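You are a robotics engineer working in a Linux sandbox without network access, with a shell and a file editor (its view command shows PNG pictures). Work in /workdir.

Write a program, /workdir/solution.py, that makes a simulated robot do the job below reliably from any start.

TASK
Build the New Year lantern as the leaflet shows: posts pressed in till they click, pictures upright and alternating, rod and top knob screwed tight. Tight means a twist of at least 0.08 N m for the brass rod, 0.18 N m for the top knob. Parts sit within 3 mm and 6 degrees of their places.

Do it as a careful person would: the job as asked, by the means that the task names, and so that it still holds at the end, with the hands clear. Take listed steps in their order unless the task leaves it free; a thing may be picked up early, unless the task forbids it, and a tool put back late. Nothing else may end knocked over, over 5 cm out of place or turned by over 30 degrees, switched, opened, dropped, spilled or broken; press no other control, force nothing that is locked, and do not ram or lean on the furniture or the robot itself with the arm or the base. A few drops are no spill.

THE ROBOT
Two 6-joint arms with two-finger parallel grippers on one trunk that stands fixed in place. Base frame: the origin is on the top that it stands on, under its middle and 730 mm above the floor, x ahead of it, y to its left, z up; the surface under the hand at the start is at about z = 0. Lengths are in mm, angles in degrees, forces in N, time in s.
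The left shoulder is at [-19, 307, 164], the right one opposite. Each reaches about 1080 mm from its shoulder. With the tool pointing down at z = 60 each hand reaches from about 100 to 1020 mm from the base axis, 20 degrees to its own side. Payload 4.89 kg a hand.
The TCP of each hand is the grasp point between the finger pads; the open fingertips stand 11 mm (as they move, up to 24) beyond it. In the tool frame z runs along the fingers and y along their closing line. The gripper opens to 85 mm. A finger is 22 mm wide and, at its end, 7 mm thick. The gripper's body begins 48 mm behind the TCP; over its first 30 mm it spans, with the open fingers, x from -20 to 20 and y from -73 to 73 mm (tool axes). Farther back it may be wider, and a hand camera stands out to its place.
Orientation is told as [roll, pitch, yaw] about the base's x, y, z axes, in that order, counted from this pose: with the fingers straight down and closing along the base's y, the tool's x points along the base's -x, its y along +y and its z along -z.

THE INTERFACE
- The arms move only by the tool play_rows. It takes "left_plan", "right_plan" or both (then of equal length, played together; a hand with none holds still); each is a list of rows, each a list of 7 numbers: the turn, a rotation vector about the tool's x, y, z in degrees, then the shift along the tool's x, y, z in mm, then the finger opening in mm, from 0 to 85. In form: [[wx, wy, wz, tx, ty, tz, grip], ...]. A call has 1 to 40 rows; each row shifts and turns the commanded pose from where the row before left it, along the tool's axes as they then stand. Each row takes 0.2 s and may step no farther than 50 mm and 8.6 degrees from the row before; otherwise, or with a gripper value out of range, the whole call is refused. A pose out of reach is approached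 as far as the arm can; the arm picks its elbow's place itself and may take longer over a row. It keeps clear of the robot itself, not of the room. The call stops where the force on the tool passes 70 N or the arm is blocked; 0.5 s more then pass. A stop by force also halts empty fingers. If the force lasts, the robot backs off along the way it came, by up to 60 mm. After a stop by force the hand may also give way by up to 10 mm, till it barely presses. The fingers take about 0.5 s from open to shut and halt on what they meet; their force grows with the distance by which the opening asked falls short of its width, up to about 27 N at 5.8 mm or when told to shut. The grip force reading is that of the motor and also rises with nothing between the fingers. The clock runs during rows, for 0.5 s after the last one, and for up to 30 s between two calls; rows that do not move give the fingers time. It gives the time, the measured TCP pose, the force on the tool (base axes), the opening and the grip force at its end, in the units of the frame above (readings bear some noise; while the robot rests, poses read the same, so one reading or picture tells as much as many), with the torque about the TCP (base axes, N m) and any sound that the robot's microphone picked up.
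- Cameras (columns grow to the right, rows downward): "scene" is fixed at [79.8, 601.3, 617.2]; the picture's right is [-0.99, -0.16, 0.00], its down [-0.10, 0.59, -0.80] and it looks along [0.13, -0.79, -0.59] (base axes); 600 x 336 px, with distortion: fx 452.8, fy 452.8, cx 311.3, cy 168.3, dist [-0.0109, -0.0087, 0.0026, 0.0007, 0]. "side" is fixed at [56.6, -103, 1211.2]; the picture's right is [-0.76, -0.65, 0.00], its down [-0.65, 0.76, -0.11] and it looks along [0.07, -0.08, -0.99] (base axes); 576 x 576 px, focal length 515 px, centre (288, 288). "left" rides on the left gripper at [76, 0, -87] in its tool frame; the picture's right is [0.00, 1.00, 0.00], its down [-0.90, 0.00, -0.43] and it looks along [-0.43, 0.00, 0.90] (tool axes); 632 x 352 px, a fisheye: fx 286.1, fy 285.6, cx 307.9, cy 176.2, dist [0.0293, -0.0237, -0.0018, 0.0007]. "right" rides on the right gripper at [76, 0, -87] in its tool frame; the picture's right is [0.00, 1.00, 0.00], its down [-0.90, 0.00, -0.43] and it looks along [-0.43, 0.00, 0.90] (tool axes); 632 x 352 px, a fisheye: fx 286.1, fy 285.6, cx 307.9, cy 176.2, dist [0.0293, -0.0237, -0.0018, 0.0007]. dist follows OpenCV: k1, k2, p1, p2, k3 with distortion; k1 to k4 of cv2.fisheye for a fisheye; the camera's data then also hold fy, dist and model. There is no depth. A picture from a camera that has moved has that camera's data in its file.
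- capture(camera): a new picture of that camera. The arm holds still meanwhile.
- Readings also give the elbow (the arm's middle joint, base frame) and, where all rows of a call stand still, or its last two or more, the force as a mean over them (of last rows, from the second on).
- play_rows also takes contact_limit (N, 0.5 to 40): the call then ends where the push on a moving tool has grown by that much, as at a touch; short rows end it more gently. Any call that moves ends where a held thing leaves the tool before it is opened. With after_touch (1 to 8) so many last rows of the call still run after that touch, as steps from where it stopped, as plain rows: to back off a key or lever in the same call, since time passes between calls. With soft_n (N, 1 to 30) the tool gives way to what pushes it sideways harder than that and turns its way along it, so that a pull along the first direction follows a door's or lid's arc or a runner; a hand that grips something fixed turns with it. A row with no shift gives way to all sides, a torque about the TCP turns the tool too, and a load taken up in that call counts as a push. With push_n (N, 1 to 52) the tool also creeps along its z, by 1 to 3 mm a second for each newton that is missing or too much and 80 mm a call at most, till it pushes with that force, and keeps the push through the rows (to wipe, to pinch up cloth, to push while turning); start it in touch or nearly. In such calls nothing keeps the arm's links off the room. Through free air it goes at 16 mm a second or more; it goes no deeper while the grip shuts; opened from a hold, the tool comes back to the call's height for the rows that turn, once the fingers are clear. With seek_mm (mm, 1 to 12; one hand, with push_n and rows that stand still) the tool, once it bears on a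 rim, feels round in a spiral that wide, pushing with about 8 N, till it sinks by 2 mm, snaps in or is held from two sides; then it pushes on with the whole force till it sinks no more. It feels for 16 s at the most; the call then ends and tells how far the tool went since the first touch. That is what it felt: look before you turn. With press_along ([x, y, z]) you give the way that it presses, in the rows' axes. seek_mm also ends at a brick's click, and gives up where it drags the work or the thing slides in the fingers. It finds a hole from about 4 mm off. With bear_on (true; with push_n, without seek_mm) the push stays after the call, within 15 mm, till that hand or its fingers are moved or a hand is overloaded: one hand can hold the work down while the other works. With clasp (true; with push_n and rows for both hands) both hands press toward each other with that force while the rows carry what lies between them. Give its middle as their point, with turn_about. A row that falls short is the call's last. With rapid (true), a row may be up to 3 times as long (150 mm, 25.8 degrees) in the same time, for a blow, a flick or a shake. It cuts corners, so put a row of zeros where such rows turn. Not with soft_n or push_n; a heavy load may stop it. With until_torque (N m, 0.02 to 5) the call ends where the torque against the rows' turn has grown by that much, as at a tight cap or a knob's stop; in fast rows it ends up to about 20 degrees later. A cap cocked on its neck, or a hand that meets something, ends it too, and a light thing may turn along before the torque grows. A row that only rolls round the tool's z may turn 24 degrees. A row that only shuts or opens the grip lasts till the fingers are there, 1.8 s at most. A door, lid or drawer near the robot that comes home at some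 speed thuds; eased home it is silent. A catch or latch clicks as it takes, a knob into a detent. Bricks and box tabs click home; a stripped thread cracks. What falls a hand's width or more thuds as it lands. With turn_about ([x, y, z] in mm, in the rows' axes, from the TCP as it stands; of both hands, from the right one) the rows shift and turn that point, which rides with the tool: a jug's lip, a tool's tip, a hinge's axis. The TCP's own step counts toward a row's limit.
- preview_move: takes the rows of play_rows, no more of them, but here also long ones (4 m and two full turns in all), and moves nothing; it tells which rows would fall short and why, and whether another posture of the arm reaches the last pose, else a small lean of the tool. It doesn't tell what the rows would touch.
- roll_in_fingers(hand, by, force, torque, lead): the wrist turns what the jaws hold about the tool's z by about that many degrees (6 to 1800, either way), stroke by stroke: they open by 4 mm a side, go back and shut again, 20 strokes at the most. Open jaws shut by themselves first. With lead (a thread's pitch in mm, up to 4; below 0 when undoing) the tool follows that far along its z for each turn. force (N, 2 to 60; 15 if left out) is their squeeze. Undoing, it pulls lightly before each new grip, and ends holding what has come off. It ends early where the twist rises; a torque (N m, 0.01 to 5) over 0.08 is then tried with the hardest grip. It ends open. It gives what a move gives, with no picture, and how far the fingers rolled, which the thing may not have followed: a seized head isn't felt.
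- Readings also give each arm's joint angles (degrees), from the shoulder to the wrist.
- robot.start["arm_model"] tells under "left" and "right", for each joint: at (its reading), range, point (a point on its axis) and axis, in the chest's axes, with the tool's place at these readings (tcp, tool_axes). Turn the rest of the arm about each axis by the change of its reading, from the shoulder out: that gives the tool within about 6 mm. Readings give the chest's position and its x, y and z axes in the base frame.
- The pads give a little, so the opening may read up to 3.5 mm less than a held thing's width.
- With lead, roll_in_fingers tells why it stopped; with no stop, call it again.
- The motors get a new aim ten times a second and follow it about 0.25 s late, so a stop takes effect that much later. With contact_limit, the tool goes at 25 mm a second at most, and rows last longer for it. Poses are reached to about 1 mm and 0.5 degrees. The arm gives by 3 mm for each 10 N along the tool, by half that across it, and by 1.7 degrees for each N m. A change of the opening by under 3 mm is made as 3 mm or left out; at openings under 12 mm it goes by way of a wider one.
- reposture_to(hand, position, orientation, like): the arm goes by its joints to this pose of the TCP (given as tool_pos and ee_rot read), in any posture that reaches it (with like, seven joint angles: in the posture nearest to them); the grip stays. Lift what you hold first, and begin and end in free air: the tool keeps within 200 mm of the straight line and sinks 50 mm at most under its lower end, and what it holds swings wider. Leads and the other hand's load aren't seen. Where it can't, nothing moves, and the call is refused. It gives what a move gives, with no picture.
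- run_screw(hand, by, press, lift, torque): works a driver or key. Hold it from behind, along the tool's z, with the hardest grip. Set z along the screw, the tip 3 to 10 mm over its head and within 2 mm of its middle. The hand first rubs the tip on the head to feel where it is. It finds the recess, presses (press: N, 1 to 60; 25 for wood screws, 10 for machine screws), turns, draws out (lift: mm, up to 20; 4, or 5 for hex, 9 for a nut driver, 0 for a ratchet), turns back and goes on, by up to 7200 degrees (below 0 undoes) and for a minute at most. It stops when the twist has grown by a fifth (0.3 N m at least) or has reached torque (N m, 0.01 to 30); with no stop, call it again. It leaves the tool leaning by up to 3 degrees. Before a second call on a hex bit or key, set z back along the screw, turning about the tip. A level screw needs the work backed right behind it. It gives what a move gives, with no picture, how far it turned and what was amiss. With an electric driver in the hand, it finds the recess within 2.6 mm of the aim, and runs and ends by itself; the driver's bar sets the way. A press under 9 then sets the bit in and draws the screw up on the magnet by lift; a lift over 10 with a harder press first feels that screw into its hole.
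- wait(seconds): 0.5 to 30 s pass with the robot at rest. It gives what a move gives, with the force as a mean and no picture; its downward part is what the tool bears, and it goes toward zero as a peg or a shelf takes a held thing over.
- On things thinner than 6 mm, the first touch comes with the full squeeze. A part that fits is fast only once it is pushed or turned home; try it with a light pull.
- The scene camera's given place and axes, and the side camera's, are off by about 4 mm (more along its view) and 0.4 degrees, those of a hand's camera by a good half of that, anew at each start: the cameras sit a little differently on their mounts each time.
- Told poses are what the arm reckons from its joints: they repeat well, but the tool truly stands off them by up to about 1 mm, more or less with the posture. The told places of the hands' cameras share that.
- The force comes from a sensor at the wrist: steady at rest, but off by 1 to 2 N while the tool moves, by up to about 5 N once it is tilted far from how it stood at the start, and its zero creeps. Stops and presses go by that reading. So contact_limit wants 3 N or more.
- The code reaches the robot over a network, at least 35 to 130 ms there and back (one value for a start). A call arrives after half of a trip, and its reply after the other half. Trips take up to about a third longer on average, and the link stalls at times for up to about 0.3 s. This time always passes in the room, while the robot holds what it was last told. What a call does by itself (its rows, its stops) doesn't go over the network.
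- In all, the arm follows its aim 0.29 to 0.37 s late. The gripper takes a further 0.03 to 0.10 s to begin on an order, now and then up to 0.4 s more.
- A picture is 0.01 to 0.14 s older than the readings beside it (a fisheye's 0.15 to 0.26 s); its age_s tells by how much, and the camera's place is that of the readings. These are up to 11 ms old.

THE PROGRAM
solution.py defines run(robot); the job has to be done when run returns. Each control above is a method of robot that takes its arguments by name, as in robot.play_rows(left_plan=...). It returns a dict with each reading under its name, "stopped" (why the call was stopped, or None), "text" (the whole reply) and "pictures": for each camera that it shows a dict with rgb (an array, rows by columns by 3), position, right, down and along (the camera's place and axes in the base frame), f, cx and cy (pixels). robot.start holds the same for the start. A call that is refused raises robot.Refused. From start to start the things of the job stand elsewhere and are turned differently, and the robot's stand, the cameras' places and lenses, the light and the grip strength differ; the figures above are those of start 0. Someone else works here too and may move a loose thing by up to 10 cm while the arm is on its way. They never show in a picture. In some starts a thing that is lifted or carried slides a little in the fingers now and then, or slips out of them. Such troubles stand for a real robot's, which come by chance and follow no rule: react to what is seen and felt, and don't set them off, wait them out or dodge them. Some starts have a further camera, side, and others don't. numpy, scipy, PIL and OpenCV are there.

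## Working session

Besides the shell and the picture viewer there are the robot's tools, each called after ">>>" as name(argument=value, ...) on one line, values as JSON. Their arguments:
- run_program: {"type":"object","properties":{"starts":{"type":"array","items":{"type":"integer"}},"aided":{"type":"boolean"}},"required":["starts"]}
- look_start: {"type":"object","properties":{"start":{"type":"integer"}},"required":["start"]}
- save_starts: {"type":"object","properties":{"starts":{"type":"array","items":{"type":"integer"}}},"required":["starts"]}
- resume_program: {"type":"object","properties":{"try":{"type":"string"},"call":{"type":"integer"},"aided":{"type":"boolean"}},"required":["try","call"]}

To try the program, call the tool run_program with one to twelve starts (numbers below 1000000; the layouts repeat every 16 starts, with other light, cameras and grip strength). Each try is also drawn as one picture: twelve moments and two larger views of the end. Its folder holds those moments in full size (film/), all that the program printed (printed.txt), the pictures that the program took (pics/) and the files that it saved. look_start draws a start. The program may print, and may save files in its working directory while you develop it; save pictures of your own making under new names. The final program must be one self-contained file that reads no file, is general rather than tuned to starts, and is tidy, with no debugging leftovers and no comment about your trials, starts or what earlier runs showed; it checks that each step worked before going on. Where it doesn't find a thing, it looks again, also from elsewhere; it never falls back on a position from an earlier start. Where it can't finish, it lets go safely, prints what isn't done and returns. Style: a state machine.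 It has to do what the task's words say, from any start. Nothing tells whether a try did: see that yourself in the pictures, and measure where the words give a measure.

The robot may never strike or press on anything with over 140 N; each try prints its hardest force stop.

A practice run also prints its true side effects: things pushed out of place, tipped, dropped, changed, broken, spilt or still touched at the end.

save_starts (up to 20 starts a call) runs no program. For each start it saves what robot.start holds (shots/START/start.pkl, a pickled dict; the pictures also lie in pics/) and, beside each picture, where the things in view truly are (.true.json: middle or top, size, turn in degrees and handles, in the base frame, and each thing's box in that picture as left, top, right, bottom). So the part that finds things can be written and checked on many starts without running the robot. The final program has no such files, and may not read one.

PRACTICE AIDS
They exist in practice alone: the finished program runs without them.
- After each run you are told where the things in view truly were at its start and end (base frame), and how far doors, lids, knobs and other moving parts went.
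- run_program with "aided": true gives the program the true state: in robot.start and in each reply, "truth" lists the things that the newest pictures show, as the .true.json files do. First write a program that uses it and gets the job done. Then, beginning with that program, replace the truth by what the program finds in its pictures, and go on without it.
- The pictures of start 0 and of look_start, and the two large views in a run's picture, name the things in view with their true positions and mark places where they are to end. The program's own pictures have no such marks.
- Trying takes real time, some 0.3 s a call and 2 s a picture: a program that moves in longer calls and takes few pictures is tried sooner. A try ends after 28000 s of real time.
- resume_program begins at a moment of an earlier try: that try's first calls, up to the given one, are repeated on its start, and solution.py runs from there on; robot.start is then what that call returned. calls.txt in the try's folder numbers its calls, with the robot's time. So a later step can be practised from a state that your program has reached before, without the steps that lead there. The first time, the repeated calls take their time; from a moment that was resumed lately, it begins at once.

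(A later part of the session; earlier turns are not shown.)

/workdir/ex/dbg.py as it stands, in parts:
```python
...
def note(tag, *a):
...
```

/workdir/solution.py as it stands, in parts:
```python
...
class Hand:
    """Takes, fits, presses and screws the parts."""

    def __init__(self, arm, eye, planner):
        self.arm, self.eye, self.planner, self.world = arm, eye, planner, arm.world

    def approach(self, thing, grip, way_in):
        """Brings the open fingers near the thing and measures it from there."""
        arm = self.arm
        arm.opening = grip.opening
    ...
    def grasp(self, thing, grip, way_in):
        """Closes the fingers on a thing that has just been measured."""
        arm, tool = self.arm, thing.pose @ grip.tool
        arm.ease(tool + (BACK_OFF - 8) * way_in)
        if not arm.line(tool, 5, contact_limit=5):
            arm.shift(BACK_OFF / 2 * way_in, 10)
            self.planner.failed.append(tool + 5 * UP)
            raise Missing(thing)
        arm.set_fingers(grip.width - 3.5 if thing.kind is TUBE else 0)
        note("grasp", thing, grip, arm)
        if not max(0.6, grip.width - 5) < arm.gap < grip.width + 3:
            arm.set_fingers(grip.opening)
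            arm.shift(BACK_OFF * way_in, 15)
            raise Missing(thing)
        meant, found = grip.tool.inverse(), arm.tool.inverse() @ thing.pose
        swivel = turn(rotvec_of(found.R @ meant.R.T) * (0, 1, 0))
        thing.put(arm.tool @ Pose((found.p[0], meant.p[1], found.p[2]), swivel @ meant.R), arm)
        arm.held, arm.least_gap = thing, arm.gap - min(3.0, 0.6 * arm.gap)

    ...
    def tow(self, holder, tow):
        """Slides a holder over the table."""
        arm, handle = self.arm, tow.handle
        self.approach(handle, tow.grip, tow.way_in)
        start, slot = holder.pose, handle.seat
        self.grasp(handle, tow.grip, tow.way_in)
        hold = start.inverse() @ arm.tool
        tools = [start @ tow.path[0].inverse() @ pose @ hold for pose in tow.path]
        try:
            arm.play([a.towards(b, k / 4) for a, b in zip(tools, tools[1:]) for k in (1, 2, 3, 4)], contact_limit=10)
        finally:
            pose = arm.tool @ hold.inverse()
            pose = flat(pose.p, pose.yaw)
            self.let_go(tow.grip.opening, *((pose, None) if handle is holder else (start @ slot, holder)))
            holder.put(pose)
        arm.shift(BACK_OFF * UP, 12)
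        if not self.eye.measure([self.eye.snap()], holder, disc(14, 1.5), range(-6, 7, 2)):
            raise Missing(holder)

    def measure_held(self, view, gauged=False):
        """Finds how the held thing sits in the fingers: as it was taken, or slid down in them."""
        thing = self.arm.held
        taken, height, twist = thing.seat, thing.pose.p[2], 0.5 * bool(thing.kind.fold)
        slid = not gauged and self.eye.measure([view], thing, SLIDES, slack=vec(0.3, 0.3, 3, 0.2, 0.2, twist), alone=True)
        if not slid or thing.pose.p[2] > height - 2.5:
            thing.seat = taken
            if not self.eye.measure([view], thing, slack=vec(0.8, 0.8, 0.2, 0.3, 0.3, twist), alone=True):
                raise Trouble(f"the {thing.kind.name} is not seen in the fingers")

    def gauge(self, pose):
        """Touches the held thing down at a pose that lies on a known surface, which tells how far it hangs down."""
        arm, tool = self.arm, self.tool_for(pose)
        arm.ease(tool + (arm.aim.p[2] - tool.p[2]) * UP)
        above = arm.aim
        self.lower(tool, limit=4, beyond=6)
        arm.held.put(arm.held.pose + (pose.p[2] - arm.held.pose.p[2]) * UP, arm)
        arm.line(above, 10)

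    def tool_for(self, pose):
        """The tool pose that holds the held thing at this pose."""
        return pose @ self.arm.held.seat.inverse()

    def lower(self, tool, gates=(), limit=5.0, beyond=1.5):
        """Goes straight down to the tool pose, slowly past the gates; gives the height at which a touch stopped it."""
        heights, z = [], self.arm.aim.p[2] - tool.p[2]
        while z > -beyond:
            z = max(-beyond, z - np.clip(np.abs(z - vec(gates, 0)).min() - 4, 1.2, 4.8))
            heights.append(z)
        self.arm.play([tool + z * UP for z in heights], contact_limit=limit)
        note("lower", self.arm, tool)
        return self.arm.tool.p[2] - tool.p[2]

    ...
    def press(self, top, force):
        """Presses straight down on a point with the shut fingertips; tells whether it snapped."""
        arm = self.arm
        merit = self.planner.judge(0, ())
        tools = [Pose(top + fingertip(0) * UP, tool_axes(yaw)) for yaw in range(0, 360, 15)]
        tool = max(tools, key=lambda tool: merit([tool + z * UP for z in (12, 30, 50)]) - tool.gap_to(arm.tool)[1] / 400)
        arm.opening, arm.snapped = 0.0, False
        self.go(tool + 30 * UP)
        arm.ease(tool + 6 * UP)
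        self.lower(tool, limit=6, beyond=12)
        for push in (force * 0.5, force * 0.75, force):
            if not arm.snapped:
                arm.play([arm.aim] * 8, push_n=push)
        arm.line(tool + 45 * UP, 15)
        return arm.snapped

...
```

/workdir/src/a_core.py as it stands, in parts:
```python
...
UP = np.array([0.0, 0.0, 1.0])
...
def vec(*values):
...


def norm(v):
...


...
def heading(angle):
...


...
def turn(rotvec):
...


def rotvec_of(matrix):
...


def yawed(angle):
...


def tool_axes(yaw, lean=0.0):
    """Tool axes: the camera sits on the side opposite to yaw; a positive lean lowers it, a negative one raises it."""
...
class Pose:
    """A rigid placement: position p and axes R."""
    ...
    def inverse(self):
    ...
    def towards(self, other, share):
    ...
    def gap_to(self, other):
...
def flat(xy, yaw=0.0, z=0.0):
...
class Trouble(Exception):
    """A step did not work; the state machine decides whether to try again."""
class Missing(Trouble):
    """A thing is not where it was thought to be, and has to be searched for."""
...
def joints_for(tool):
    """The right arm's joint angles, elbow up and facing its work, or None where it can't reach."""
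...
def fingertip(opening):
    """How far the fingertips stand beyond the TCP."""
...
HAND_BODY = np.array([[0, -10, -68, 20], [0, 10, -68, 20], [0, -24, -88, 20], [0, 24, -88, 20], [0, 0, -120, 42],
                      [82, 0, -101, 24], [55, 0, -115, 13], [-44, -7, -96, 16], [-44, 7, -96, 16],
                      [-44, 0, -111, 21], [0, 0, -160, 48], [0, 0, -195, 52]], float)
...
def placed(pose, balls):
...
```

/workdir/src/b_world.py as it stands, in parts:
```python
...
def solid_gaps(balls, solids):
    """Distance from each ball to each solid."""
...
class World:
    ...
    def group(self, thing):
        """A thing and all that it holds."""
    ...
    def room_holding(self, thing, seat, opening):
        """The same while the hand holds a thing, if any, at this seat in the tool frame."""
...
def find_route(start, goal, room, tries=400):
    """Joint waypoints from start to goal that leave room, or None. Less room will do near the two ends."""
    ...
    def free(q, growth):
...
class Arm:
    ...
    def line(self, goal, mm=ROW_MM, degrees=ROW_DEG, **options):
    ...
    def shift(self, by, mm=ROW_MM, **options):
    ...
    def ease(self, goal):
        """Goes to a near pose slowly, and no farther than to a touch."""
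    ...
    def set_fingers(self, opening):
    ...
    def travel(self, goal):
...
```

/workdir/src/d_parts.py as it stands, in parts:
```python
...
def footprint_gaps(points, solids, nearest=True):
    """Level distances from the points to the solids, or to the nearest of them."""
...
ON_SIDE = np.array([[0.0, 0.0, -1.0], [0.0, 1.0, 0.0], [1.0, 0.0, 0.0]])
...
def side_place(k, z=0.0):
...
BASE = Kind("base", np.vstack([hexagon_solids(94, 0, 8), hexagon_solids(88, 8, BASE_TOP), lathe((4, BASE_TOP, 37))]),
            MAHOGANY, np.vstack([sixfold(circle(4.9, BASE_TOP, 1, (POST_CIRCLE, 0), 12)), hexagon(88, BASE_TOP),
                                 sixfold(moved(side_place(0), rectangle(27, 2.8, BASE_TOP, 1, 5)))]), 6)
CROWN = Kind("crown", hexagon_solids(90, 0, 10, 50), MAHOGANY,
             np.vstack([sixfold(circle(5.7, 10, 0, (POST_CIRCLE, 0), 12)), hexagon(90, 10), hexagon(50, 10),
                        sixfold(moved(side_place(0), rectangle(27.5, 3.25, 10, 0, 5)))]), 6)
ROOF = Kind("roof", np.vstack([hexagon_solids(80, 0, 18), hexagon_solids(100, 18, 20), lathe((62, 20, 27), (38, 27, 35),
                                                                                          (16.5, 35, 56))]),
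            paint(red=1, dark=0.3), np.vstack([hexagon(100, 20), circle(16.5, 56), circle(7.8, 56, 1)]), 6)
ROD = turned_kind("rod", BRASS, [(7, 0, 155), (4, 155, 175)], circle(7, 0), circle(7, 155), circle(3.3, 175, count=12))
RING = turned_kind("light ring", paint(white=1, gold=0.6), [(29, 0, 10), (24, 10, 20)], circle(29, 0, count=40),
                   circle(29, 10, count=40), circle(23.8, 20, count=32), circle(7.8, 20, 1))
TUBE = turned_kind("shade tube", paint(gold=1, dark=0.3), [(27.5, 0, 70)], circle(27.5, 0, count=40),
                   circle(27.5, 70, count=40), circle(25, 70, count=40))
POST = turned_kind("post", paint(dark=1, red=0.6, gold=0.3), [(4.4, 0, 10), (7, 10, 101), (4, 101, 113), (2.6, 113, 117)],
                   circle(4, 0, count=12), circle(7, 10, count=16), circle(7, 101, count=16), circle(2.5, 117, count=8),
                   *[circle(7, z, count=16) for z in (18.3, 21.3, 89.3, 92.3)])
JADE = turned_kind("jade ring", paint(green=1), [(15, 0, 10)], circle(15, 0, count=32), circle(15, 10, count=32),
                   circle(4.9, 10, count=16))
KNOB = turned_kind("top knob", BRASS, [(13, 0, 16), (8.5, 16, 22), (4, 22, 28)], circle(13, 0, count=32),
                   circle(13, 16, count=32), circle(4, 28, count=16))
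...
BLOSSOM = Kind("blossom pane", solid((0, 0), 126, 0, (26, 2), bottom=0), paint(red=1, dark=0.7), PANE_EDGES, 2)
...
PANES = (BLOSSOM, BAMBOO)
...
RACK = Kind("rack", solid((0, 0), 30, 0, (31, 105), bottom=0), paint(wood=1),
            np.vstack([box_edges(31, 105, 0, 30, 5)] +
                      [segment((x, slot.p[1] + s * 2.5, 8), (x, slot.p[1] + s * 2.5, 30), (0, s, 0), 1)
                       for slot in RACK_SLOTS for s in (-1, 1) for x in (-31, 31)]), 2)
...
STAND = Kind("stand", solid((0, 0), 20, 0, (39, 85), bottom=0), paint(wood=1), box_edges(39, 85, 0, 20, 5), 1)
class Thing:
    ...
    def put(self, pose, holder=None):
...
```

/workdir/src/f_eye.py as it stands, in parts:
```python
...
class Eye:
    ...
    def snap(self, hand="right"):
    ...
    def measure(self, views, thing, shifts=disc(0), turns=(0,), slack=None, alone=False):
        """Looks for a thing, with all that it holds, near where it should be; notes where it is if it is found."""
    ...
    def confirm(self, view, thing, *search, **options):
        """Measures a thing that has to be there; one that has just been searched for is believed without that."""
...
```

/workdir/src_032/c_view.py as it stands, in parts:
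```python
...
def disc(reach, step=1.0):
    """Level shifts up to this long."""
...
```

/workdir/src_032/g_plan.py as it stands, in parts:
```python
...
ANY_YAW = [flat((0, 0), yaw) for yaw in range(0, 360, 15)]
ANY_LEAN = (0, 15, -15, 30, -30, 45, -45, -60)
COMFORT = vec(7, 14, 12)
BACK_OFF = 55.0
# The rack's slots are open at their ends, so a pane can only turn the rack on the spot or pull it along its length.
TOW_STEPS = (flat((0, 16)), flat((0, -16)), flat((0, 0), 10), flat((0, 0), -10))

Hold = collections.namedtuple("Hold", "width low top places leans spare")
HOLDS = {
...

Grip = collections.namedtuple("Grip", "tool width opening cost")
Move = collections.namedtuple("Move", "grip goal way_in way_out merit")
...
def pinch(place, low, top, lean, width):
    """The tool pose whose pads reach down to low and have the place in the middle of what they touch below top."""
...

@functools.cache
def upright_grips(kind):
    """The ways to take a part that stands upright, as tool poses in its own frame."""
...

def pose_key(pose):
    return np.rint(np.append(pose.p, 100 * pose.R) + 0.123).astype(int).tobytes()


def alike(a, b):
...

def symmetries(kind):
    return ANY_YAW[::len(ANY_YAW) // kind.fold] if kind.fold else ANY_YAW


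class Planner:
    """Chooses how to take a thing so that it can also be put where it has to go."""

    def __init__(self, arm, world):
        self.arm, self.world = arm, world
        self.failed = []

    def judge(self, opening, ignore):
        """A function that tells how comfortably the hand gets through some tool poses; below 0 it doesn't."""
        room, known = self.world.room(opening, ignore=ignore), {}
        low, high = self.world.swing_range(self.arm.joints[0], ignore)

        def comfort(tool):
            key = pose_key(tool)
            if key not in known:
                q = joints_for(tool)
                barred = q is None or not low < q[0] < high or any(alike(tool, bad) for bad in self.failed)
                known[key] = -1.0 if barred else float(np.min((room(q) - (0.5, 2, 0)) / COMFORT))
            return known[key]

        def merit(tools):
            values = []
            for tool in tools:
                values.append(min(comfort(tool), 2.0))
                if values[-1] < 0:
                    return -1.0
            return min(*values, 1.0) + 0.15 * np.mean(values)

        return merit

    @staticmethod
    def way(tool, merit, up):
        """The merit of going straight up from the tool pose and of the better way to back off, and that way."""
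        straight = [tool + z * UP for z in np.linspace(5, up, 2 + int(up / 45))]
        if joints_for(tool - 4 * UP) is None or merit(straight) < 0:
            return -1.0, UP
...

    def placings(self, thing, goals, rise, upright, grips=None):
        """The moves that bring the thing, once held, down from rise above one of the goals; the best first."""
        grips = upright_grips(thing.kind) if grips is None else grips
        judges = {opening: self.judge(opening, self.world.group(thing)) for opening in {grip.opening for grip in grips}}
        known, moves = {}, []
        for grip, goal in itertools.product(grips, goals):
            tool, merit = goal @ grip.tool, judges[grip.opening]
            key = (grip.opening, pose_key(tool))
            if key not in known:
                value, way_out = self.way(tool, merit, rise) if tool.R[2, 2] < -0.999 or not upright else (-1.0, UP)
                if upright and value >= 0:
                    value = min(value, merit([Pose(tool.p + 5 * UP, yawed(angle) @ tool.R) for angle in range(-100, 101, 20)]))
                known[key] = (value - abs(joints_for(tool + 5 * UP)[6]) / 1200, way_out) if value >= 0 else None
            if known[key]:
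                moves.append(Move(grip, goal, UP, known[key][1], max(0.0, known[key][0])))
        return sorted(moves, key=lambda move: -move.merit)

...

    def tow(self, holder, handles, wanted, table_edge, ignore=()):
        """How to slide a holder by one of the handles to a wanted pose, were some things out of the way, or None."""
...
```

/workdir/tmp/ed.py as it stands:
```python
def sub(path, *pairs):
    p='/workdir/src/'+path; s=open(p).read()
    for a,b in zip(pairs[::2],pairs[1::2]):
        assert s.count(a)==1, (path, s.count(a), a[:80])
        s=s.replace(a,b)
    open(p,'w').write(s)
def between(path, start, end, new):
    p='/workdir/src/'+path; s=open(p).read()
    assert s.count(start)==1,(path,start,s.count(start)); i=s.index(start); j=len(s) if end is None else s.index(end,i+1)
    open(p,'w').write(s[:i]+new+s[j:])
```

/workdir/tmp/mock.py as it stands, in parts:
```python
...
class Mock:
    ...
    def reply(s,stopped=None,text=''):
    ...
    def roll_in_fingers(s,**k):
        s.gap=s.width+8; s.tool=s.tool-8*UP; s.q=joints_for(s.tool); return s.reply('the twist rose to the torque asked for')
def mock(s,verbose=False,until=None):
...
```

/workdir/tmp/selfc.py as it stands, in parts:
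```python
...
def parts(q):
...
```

```bash
cd /workdir && cat > tmp/e1.py <<'EOF'
exec(open('tmp/ed.py').read())
between('g_plan.py', 'Hold = collections', 'Grip = collections', '''

def lengthwise(kind, *heights):
    """Places along a part that lies, named by their heights on it when it stands."""
    return [flat((kind.height / 2 - z, 0), yaw) for z in heights for yaw in (0, 180)]


def at_ends(y):
    return [flat((0, side * y), yaw) for side in (-1, 1) for yaw in (-90, 90)]


# How to take a part that rests so: its width there, the heights between which the pads lie, the places and leans
# of the hand, and how much wider than the part the fingers open.
Hold = collections.namedtuple("Hold", "kinds width low top places leans spare rest", defaults=[Pose()])
HOLDS = [
    Hold([BASE], 8, 27.5, 37, ANY_YAW, ANY_LEAN, 26),
    Hold([ROD], 14, 118, 155, ANY_YAW, ANY_LEAN[:-1], 18),
    Hold([RING], 58, 1.5, 10, ANY_YAW, (-60, -66, -54, 0, 30, -30), 18),
    Hold([TUBE], 55, 32, 70, ANY_YAW, (-60, -66, -54, 45, 55, 0, 25, -25, -42), 20),
    Hold([POST], 14, 68, 101, ANY_YAW, ANY_LEAN[:-1], 14),
    Hold([CROWN], 34.6, 1.5, 10, [side_place(k) @ turned for k in range(6) for turned in ANY_YAW[::12]],
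         (-33, 33, -42, 42, -24, 24), 14),
    Hold(PANES, 4, 105, 126, ANY_YAW[::12], (-20, 20, -28, 28, -36, 36, -45, 45), 11),
    Hold([ROOF], 33, 44.5, 56, ANY_YAW, ANY_LEAN, 20),
    Hold([JADE], 30, 1.5, 10, ANY_YAW, ANY_LEAN, 20),
    Hold([KNOB], 26, 2, 16, ANY_YAW, ANY_LEAN, 20),
    Hold([STAND], 78, 3, 20, at_ends(74), TOW_LEANS, 7),
    Hold([RACK], 62, 10, 30, at_ends(72), TOW_LEANS, 16)]
FALLEN_HOLDS = [
    Hold([ROD], 14, 1.2, 10, lengthwise(ROD, 95), SIDE_LEANS, 14, ROD.lying),
    Hold([TUBE], 55, 15.5, 32, lengthwise(TUBE, 45), SIDE_LEANS, 20, TUBE.lying),
    Hold([POST], 14, 1.2, 10, lengthwise(POST, 84, 55, 28), SIDE_LEANS, 14, POST.lying),
    Hold([KNOB], 26, 5, 16, lengthwise(KNOB, 8), SIDE_LEANS, 20, KNOB.lying),
    Hold(PANES, 52, 0.5, 4, lengthwise(BLOSSOM, 95, 63, 118), SIDE_LEANS, 14, BLOSSOM.lying),
    Hold(PANES, 4, 36, 52, lengthwise(BLOSSOM, 105, 70), SIDE_LEANS, 14, Pose((63, 0, 26), ON_SIDE))]

''')
sub('g_plan.py', '''COMFORT = vec(7, 14, 12)
''', '''SIDE_LEANS = (45, -45, 60, -60, 30, -30, 0)
TOW_LEANS = (0, -25, 25, -40, 40, -50, 50)
COMFORT = vec(7, 14, 12)
''', '''flat((0, 0), -10))

''', '''flat((0, 0), -10))
''')
between('g_plan.py', '@functools.cache\ndef upright_grips', 'def pose_key', '''def symmetries(kind):
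    return ANY_YAW[::len(ANY_YAW) // kind.fold] if kind.fold else ANY_YAW


@functools.cache
def upright_grips(kind):
    """The ways to take a part that stands upright, as tool poses in its own frame."""
    return [Grip(pinch(place, hold.low, hold.top, lean, hold.width), hold.width, hold.width + hold.spare, 0.04 * rank)
            for hold in HOLDS if kind in hold.kinds for place in hold.places for rank, lean in enumerate(hold.leans)]


@functools.cache
def fallen_grips(kind):
    """The same for a part that has fallen over."""
    grips = []
    for hold in (hold for hold in FALLEN_HOLDS if kind in hold.kinds):
        for (spot, place), (rank, lean) in itertools.product(enumerate(hold.places), enumerate(hold.leans)):
            tool = hold.rest.inverse() @ pinch(place, hold.low, hold.top, lean, hold.width)
            if solid_gaps(placed(tool, HAND_BODY), kind.blocks).min() > 3:
                grips += [Grip(turned @ tool, hold.width, hold.width + hold.spare, 0.04 * rank + 0.12 * (spot // 2))
                          for turned in symmetries(kind)]
    return grips


def from_above(tool, grip):
    """Whether the hand points down, with its fingers about level and clear of the table."""
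    if tool.R[2, 2] > -0.3 or abs(tool.R[2, 1]) > 0.5:
        return False
    corner = vec(-11, -grip.opening / 2 - 7) @ np.abs(tool.R[2, :2]) + fingertip(grip.width) * tool.R[2, 2]
    return tool.p[2] + corner > 0.2


def grips_on(thing):
    pose, kind = thing.pose, thing.kind
    grips = upright_grips(kind) * (pose.tilt < 75) + fallen_grips(kind) * (pose.tilt > 15)
    return [grip for grip in grips if from_above(pose @ grip.tool, grip)]


''')
sub('g_plan.py', '''def symmetries(kind):
    return ANY_YAW[::len(ANY_YAW) // kind.fold] if kind.fold else ANY_YAW


class Planner''', 'class Planner')
between('g_plan.py', '    def placings(', '    def tow(', '''    def lift(self, thing):
        """How far a thing has to go straight up to come free of what it stands in or on."""
        points, solids = np.vstack([thing.points, thing.pose.p]), self.world.known(self.world.group(thing))
        under = footprint_gaps(points, solids, nearest=False) < 0
        return 20 + (solids[:, 8] - points[:, 2:])[under].max(initial=0)

    def judges(self, thing, grips):
        return {opening: self.judge(opening, self.world.group(thing)) for opening in {grip.opening for grip in grips}}

    def placings(self, thing, goals, rise, upright, grips):
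        """The moves that bring the thing, once held, down from rise above one of the goals; the best first."""
        judges, known, moves = self.judges(thing, grips), {}, []
        for grip, goal in itertools.product(grips, goals):
            tool, merit = goal @ grip.tool, judges[grip.opening]
            if not from_above(tool, grip) or upright and tool.R[2, 2] > -0.999:
                continue
            key = (grip.opening, pose_key(tool))
            if key not in known:
                value, way_out = self.way(tool, merit, rise)
                if upright and value >= 0:
                    rolled = [Pose(tool.p + 5 * UP, yawed(angle) @ tool.R) for angle in range(-100, 101, 20)]
                    value = min(value, merit(rolled))
                known[key] = (value - abs(joints_for(tool + 5 * UP)[6]) / 1200, way_out) if value >= 0 else None
            if known[key]:
                moves.append(Move(grip, goal, UP, known[key][1], max(0.0, known[key][0])))
        return sorted(moves, key=lambda move: -move.merit)

    def moves(self, thing, goals, rise, upright=False):
        """The moves that lift the thing and bring it down from rise above one of the goals; the best first."""
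        if thing is self.arm.held:
            return self.placings(thing, goals, rise, upright, [self.arm.grip._replace(tool=thing.seat.inverse())])
        grips, pose, lift = grips_on(thing), thing.pose, self.lift(thing)
        judges, moves = self.judges(thing, grips), []
        takings = {id(grip): self.way(pose @ grip.tool, judges[grip.opening], lift) for grip in grips}
        for move in self.placings(thing, goals, rise, upright, [grip for grip in grips if takings[id(grip)][0] >= 0]):
            taking, way_in = takings[id(move.grip)]
            merit = 0.7 * min(taking, move.merit) + 0.15 * (taking + move.merit)
            moves.append(move._replace(way_in=way_in, merit=merit * (1 - move.grip.cost)))
        return sorted(moves, key=lambda move: -move.merit)

    def reaches(self, tool, opening):
        """Whether there is a plain route from where the arm is to this tool pose."""
        return find_route(self.arm.joints, joints_for(tool), self.world.room(opening), tries=0) is not None

    def passable(self, thing, moves, rise):
        """The best of the moves for which there are routes to the thing and with it to the goal, or None."""
        held, lift, rejected = thing is self.arm.held, self.lift(thing), []
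        for move in moves:
            taking, giving = thing.pose @ move.grip.tool, move.goal @ move.grip.tool
            if len(rejected) > 24:
                break
            if any(alike(tool, bad) for bad in rejected for tool in (taking, giving)):
                continue
            room = self.world.room_holding(thing, move.grip.tool.inverse(), move.grip.width)
            lifted = self.arm.joints if held else joints_for(taking + lift * UP)
            if not held and not self.reaches(taking + BACK_OFF * move.way_in, move.grip.opening):
                rejected.append(taking)
            elif find_route(lifted, joints_for(giving + rise * UP), room, tries=0) is None:
                rejected.append(giving)
            else:
                return move
        return None

''')
EOF
python tmp/e1.py && cat > src/h_hand.py <<'EOF'


# ---------------------------------------------------------------- handling the parts

NUDGES = [reach * heading(angle + 40 * reach) for reach in (0.7, 1.4, 2.1) for angle in (0, 180, 60, 240, 120, 300)]
SLIDES = np.linspace(0 * UP, -20 * UP, 21)
HOVER = 24.0


class Hand:
    """Takes, fits, presses and screws the parts."""

    def __init__(self, arm, eye, planner):
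        self.arm, self.eye, self.planner, self.world = arm, eye, planner, arm.world
        self.doubt = 1.0

    def go(self, tool):
        try:
            self.arm.travel(tool)
        except Trouble as trouble:
            self.planner.failed += [] if isinstance(trouble, Missing) else [tool]
            raise

    def approach(self, thing, grip, way_in):
        """Brings the open fingers near the thing and measures it from there; a pane is not looked at edge-on."""
        arm, eye, near = self.arm, self.eye, thing.pose @ grip.tool + BACK_OFF * way_in
        arm.opening = grip.opening
        if thing.kind in PANES and grip.width < 10:
            room, asides = arm.room(), [near + side * near.R[:, 1] + 10 * UP for side in (-40, 40, -25, 25)]
            near = next((tool for tool in asides if np.all(room(joints_for(tool)) > (10, 6, 4))), near)
        self.go(near)
        view = eye.snap()
        if thing.holder is None:
            turns = range(-6, 7, 2) if thing.kind.fold or thing.pose.tilt > 15 else (0,)
            eye.confirm(view, thing, disc(3 if thing.just_found else 16, 1.25), turns)
            return
        eye.confirm(view, thing.holder, disc(12, 1.5), (-4, -2, 0, 2, 4))
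        play = thing.kind in PANES
        along_slot = np.outer(np.linspace(-12, 12, 25) * play, thing.pose.R[:, 0])
        eye.confirm(view, thing, along_slot, slack=vec(3, 0.4, 0, 0.5, 0.1, 0.3) * play)

    def close_on(self, thing, grip, way_in):
        """Closes the fingers on a thing that has just been measured."""
        arm, tool = self.arm, thing.pose @ grip.tool
        arm.ease(tool + (BACK_OFF - 8) * way_in)
        if not arm.line(tool, 5, contact_limit=5) and norm(arm.tool.p - tool.p) > 1.5:
            arm.shift(BACK_OFF / 2 * way_in, 10)
            self.planner.failed.append(tool + 5 * UP)
            raise Missing(thing, "cannot be reached as it seemed")
        gently = thing.kind is TUBE or thing.kind in PANES and grip.width > 10
        arm.set_fingers(grip.width - 3.5 if gently else 0)
        note("grasp", thing, grip, arm)
        if not max(0.6, arm.opening + 0.6, grip.width - 5) < arm.gap < grip.width + 3:
            arm.set_fingers(grip.opening)
            arm.shift(BACK_OFF * way_in, 15)
            raise Missing(thing, "is not between the fingers")

    def take(self, thing, grip, way_in):
        """Measures a thing, grips it and lifts it free."""
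        arm = self.arm
        self.approach(thing, grip, way_in)
        lift, self.doubt = self.planner.lift(thing), 1.0 if thing.pose.tilt < 4 else 2.5
        self.close_on(thing, grip, way_in)
        meant, found = grip.tool.inverse(), arm.tool.inverse() @ thing.pose
        swivel = turn(rotvec_of(found.R @ meant.R.T) * (0, 1, 0))
        thing.put(arm.tool @ Pose((found.p[0], meant.p[1], found.p[2]), swivel @ meant.R), arm)
        arm.held, arm.grip = thing, grip
        arm.least_gap = max(arm.opening + 0.25 * (arm.gap - arm.opening), arm.gap - 3)
        arm.shift(lift * UP, 10)

    def let_go(self, pose, holder=None):
        thing, self.arm.held = self.arm.held, None
        thing.put(pose, holder)
        self.arm.set_fingers(self.arm.grip.opening)

    def draw_back(self):
        """Lifts the hand, with what it holds, out of whatever it may be in, but no farther than to a touch."""
        arm = self.arm
        arm.aim = arm.tool
        if not arm.held and arm.gap > arm.opening + 1:
            arm.set_fingers(arm.gap + 10)
        if arm.room()(arm.joints)[0] < 15:
            arm.shift((self.planner.lift(arm.held) if arm.held else 40) * UP, 5, contact_limit=8)

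    def tow(self, holder, tow):
        """Slides a holder over the table."""
        arm = self.arm
        self.approach(tow.handle, tow.grip, tow.way_in)
        self.close_on(tow.handle, tow.grip, tow.way_in)
        hold = holder.pose.inverse() @ arm.tool
        tools = [holder.pose @ tow.path[0].inverse() @ pose @ hold for pose in tow.path]
        arm.play([a.towards(b, k / 4) for a, b in zip(tools, tools[1:]) for k in (1, 2, 3, 4)], contact_limit=10)
        pose = arm.tool @ hold.inverse()
        holder.put(flat(pose.p, pose.yaw))
        arm.set_fingers(tow.grip.opening)
        arm.shift(BACK_OFF * UP, 12)
        self.eye.confirm(self.eye.snap(), holder, disc(14, 1.5), range(-6, 7, 2))

    def measure_held(self, view, gauged=False):
        """Finds how the held thing sits in the fingers: as it was taken, or slid down in them."""
        thing, doubt = self.arm.held, self.doubt
        taken, height = thing.seat, thing.pose.p[2]
        turns, twist = (np.arange(-15, 16, 1.5), 2) if thing.kind is ROOF else ((0,), 0.5 * bool(thing.kind.fold))
        slid = not gauged and self.eye.measure([view], thing, SLIDES, turns, doubt * vec(0.3, 0.3, 3, 0.2, 0.2, twist))
        if not slid or thing.pose.p[2] > height - 2.5 and doubt == 1:
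            thing.seat = taken
            if not self.eye.measure([view], thing, disc(0), turns, doubt * vec(0.8, 0.8, 0.2, 0.3, 0.3, twist)):
                raise Trouble(f"the {thing.kind.name} is not seen in the fingers")

    def gauge(self, pose):
        """Touches the held thing down at a pose that lies on a known surface, which tells how far it hangs down."""
        arm, tool = self.arm, self.tool_for(pose)
        arm.ease(tool + (arm.aim.p[2] - tool.p[2]) * UP)
        above = arm.aim
        self.lower(tool, limit=4, beyond=6)
        arm.held.put(arm.held.pose + (pose.p[2] - arm.held.pose.p[2]) * UP, arm)
        arm.line(above, 10)

    def tool_for(self, pose):
        """The tool pose that holds the held thing at this pose."""
        return pose @ self.arm.held.seat.inverse()

    def lower(self, tool, gates=(), limit=5.0, beyond=1.5):
        """Goes straight down to the tool pose, slowly past the gates; gives the height at which a touch stopped it."""
        heights, z = [], self.arm.aim.p[2] - tool.p[2]
        while z > -beyond:
            z = max(-beyond, z - np.clip(np.abs(z - vec(gates, 0)).min() - 4, 1.2, 4.8))
            heights.append(z)
        self.arm.play([tool + z * UP for z in heights], contact_limit=limit)
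        note("lower", self.arm, tool)
        return self.arm.tool.p[2] - tool.p[2]

    def feel_in(self, goal, gates, beyond, within):
        """Lowers the held thing to its goal, and feels round where it catches on a rim. Gives the tool pose there."""
        arm, caught = self.arm, math.inf
        tool = centre = self.tool_for(goal)
        stretch = vec(2, 0.8, 0) if arm.held.kind in PANES else 1.0
        while True:
            left = self.lower(tool, vec(gates, caught), beyond=beyond)
            if left < max(within, min(gates, default=0) - 3.5):
                return tool
            if left < caught - 3:
                caught, centre, nudges = left, tool, list(NUDGES)
            if not nudges:
                raise Trouble(f"the {arm.held.kind.name} does not go in")
            tool = centre + goal.R @ (nudges.pop(0) * stretch)
            arm.play([arm.aim + 3 * UP] + 2 * [tool + (caught + 3) * UP])

    def press(self, top, force):
        """Presses straight down on a point with the shut fingertips; tells whether it snapped."""
        arm = self.arm
        merit = self.planner.judge(0, ())
        tools = [Pose(top + fingertip(0) * UP, tool_axes(yaw)) for yaw in range(0, 360, 15)]
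        tool = max(tools, key=lambda at: merit([at + z * UP for z in (12, 30, 50)]) - at.gap_to(arm.tool)[1] / 400)
        arm.opening, arm.snapped = 0.0, False
        self.go(tool + 30 * UP)
        arm.ease(tool + 8 * UP)
        self.lower(tool, limit=6, beyond=12)
        for push in (force * 0.5, force * 0.75, force):
            if not arm.snapped:
                arm.play([arm.aim] * 8, push_n=push)
        arm.line(tool + 45 * UP, 15)
        return arm.snapped

    def screw(self, torque):
        """Turns what is between the fingers, and leaves them open; tells whether it came this tight."""
        arm = self.arm
        for _ in range(5):
            arm.reply = arm.robot.roll_in_fingers(hand="right", by=1080, force=15, torque=torque, lead=1.25)
            arm.aim, arm.opening = arm.tool, min(arm.gap, 85.0)
            note("screw", arm)
            why = arm.reply["stopped"] or ""
            if "torque asked for" in why or "nothing" in why:
                return "torque asked for" in why
        return False
EOF
```

```text
(no output)
```

```bash
cd /workdir && wc -l src/*.py && grep -n "def " src/g_plan.py src/h_hand.py | head -60
```

```text
   212 src/a_core.py
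   300 src/b_world.py
   273 src/c_view.py
   188 src/d_parts.py
   153 src/e_find.py
   273 src/f_eye.py
   260 src/g_plan.py
   175 src/h_hand.py
   381 src/k_job.py
  2215 total
src/g_plan.py:16:def lengthwise(kind, *heights):
src/g_plan.py:21:def at_ends(y):
src/g_plan.py:55:def tow_path(start, allowed, wanted):
src/g_plan.py:72:def pinch(place, low, top, lean, width):
src/g_plan.py:81:def symmetries(kind):
src/g_plan.py:86:def upright_grips(kind):
src/g_plan.py:93:def fallen_grips(kind):
src/g_plan.py:105:def from_above(tool, grip):
src/g_plan.py:113:def grips_on(thing):
src/g_plan.py:119:def pose_key(pose):
src/g_plan.py:123:def alike(a, b):
src/g_plan.py:130:    def __init__(self, arm, world):
src/g_plan.py:134:    def judge(self, opening, ignore):
src/g_plan.py:139:        def comfort(tool):
src/g_plan.py:147:        def merit(tools):
src/g_plan.py:158:    def way(tool, merit, up):
src/g_plan.py:166:    def lift(self, thing):
src/g_plan.py:172:    def judges(self, thing, grips):
src/g_plan.py:175:    def placings(self, thing, goals, rise, upright, grips):
src/g_plan.py:193:    def moves(self, thing, goals, rise, upright=False):
src/g_plan.py:206:    def reaches(self, tool, opening):
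src/g_plan.py:210:    def passable(self, thing, moves, rise):
src/g_plan.py:229:    def tow(self, holder, handles, wanted, table_edge, ignore=()):
src/g_plan.py:245:        def clear(pose):
src/g_plan.py:248:        def held(hold, pose):
src/h_hand.py:13:    def __init__(self, arm, eye, planner):
src/h_hand.py:17:    def go(self, tool):
src/h_hand.py:24:    def approach(self, thing, grip, way_in):
src/h_hand.py:42:    def close_on(self, thing, grip, way_in):
src/h_hand.py:58:    def take(self, thing, grip, way_in):
src/h_hand.py:71:    def let_go(self, pose, holder=None):
src/h_hand.py:76:    def draw_back(self):
src/h_hand.py:85:    def tow(self, holder, tow):
src/h_hand.py:99:    def measure_held(self, view, gauged=False):
src/h_hand.py:110:    def gauge(self, pose):
src/h_hand.py:119:    def tool_for(self, pose):
src/h_hand.py:123:    def lower(self, tool, gates=(), limit=5.0, beyond=1.5):
src/h_hand.py:133:    def feel_in(self, goal, gates, beyond, within):
src/h_hand.py:149:    def press(self, top, force):
src/h_hand.py:165:    def screw(self, torque):
```

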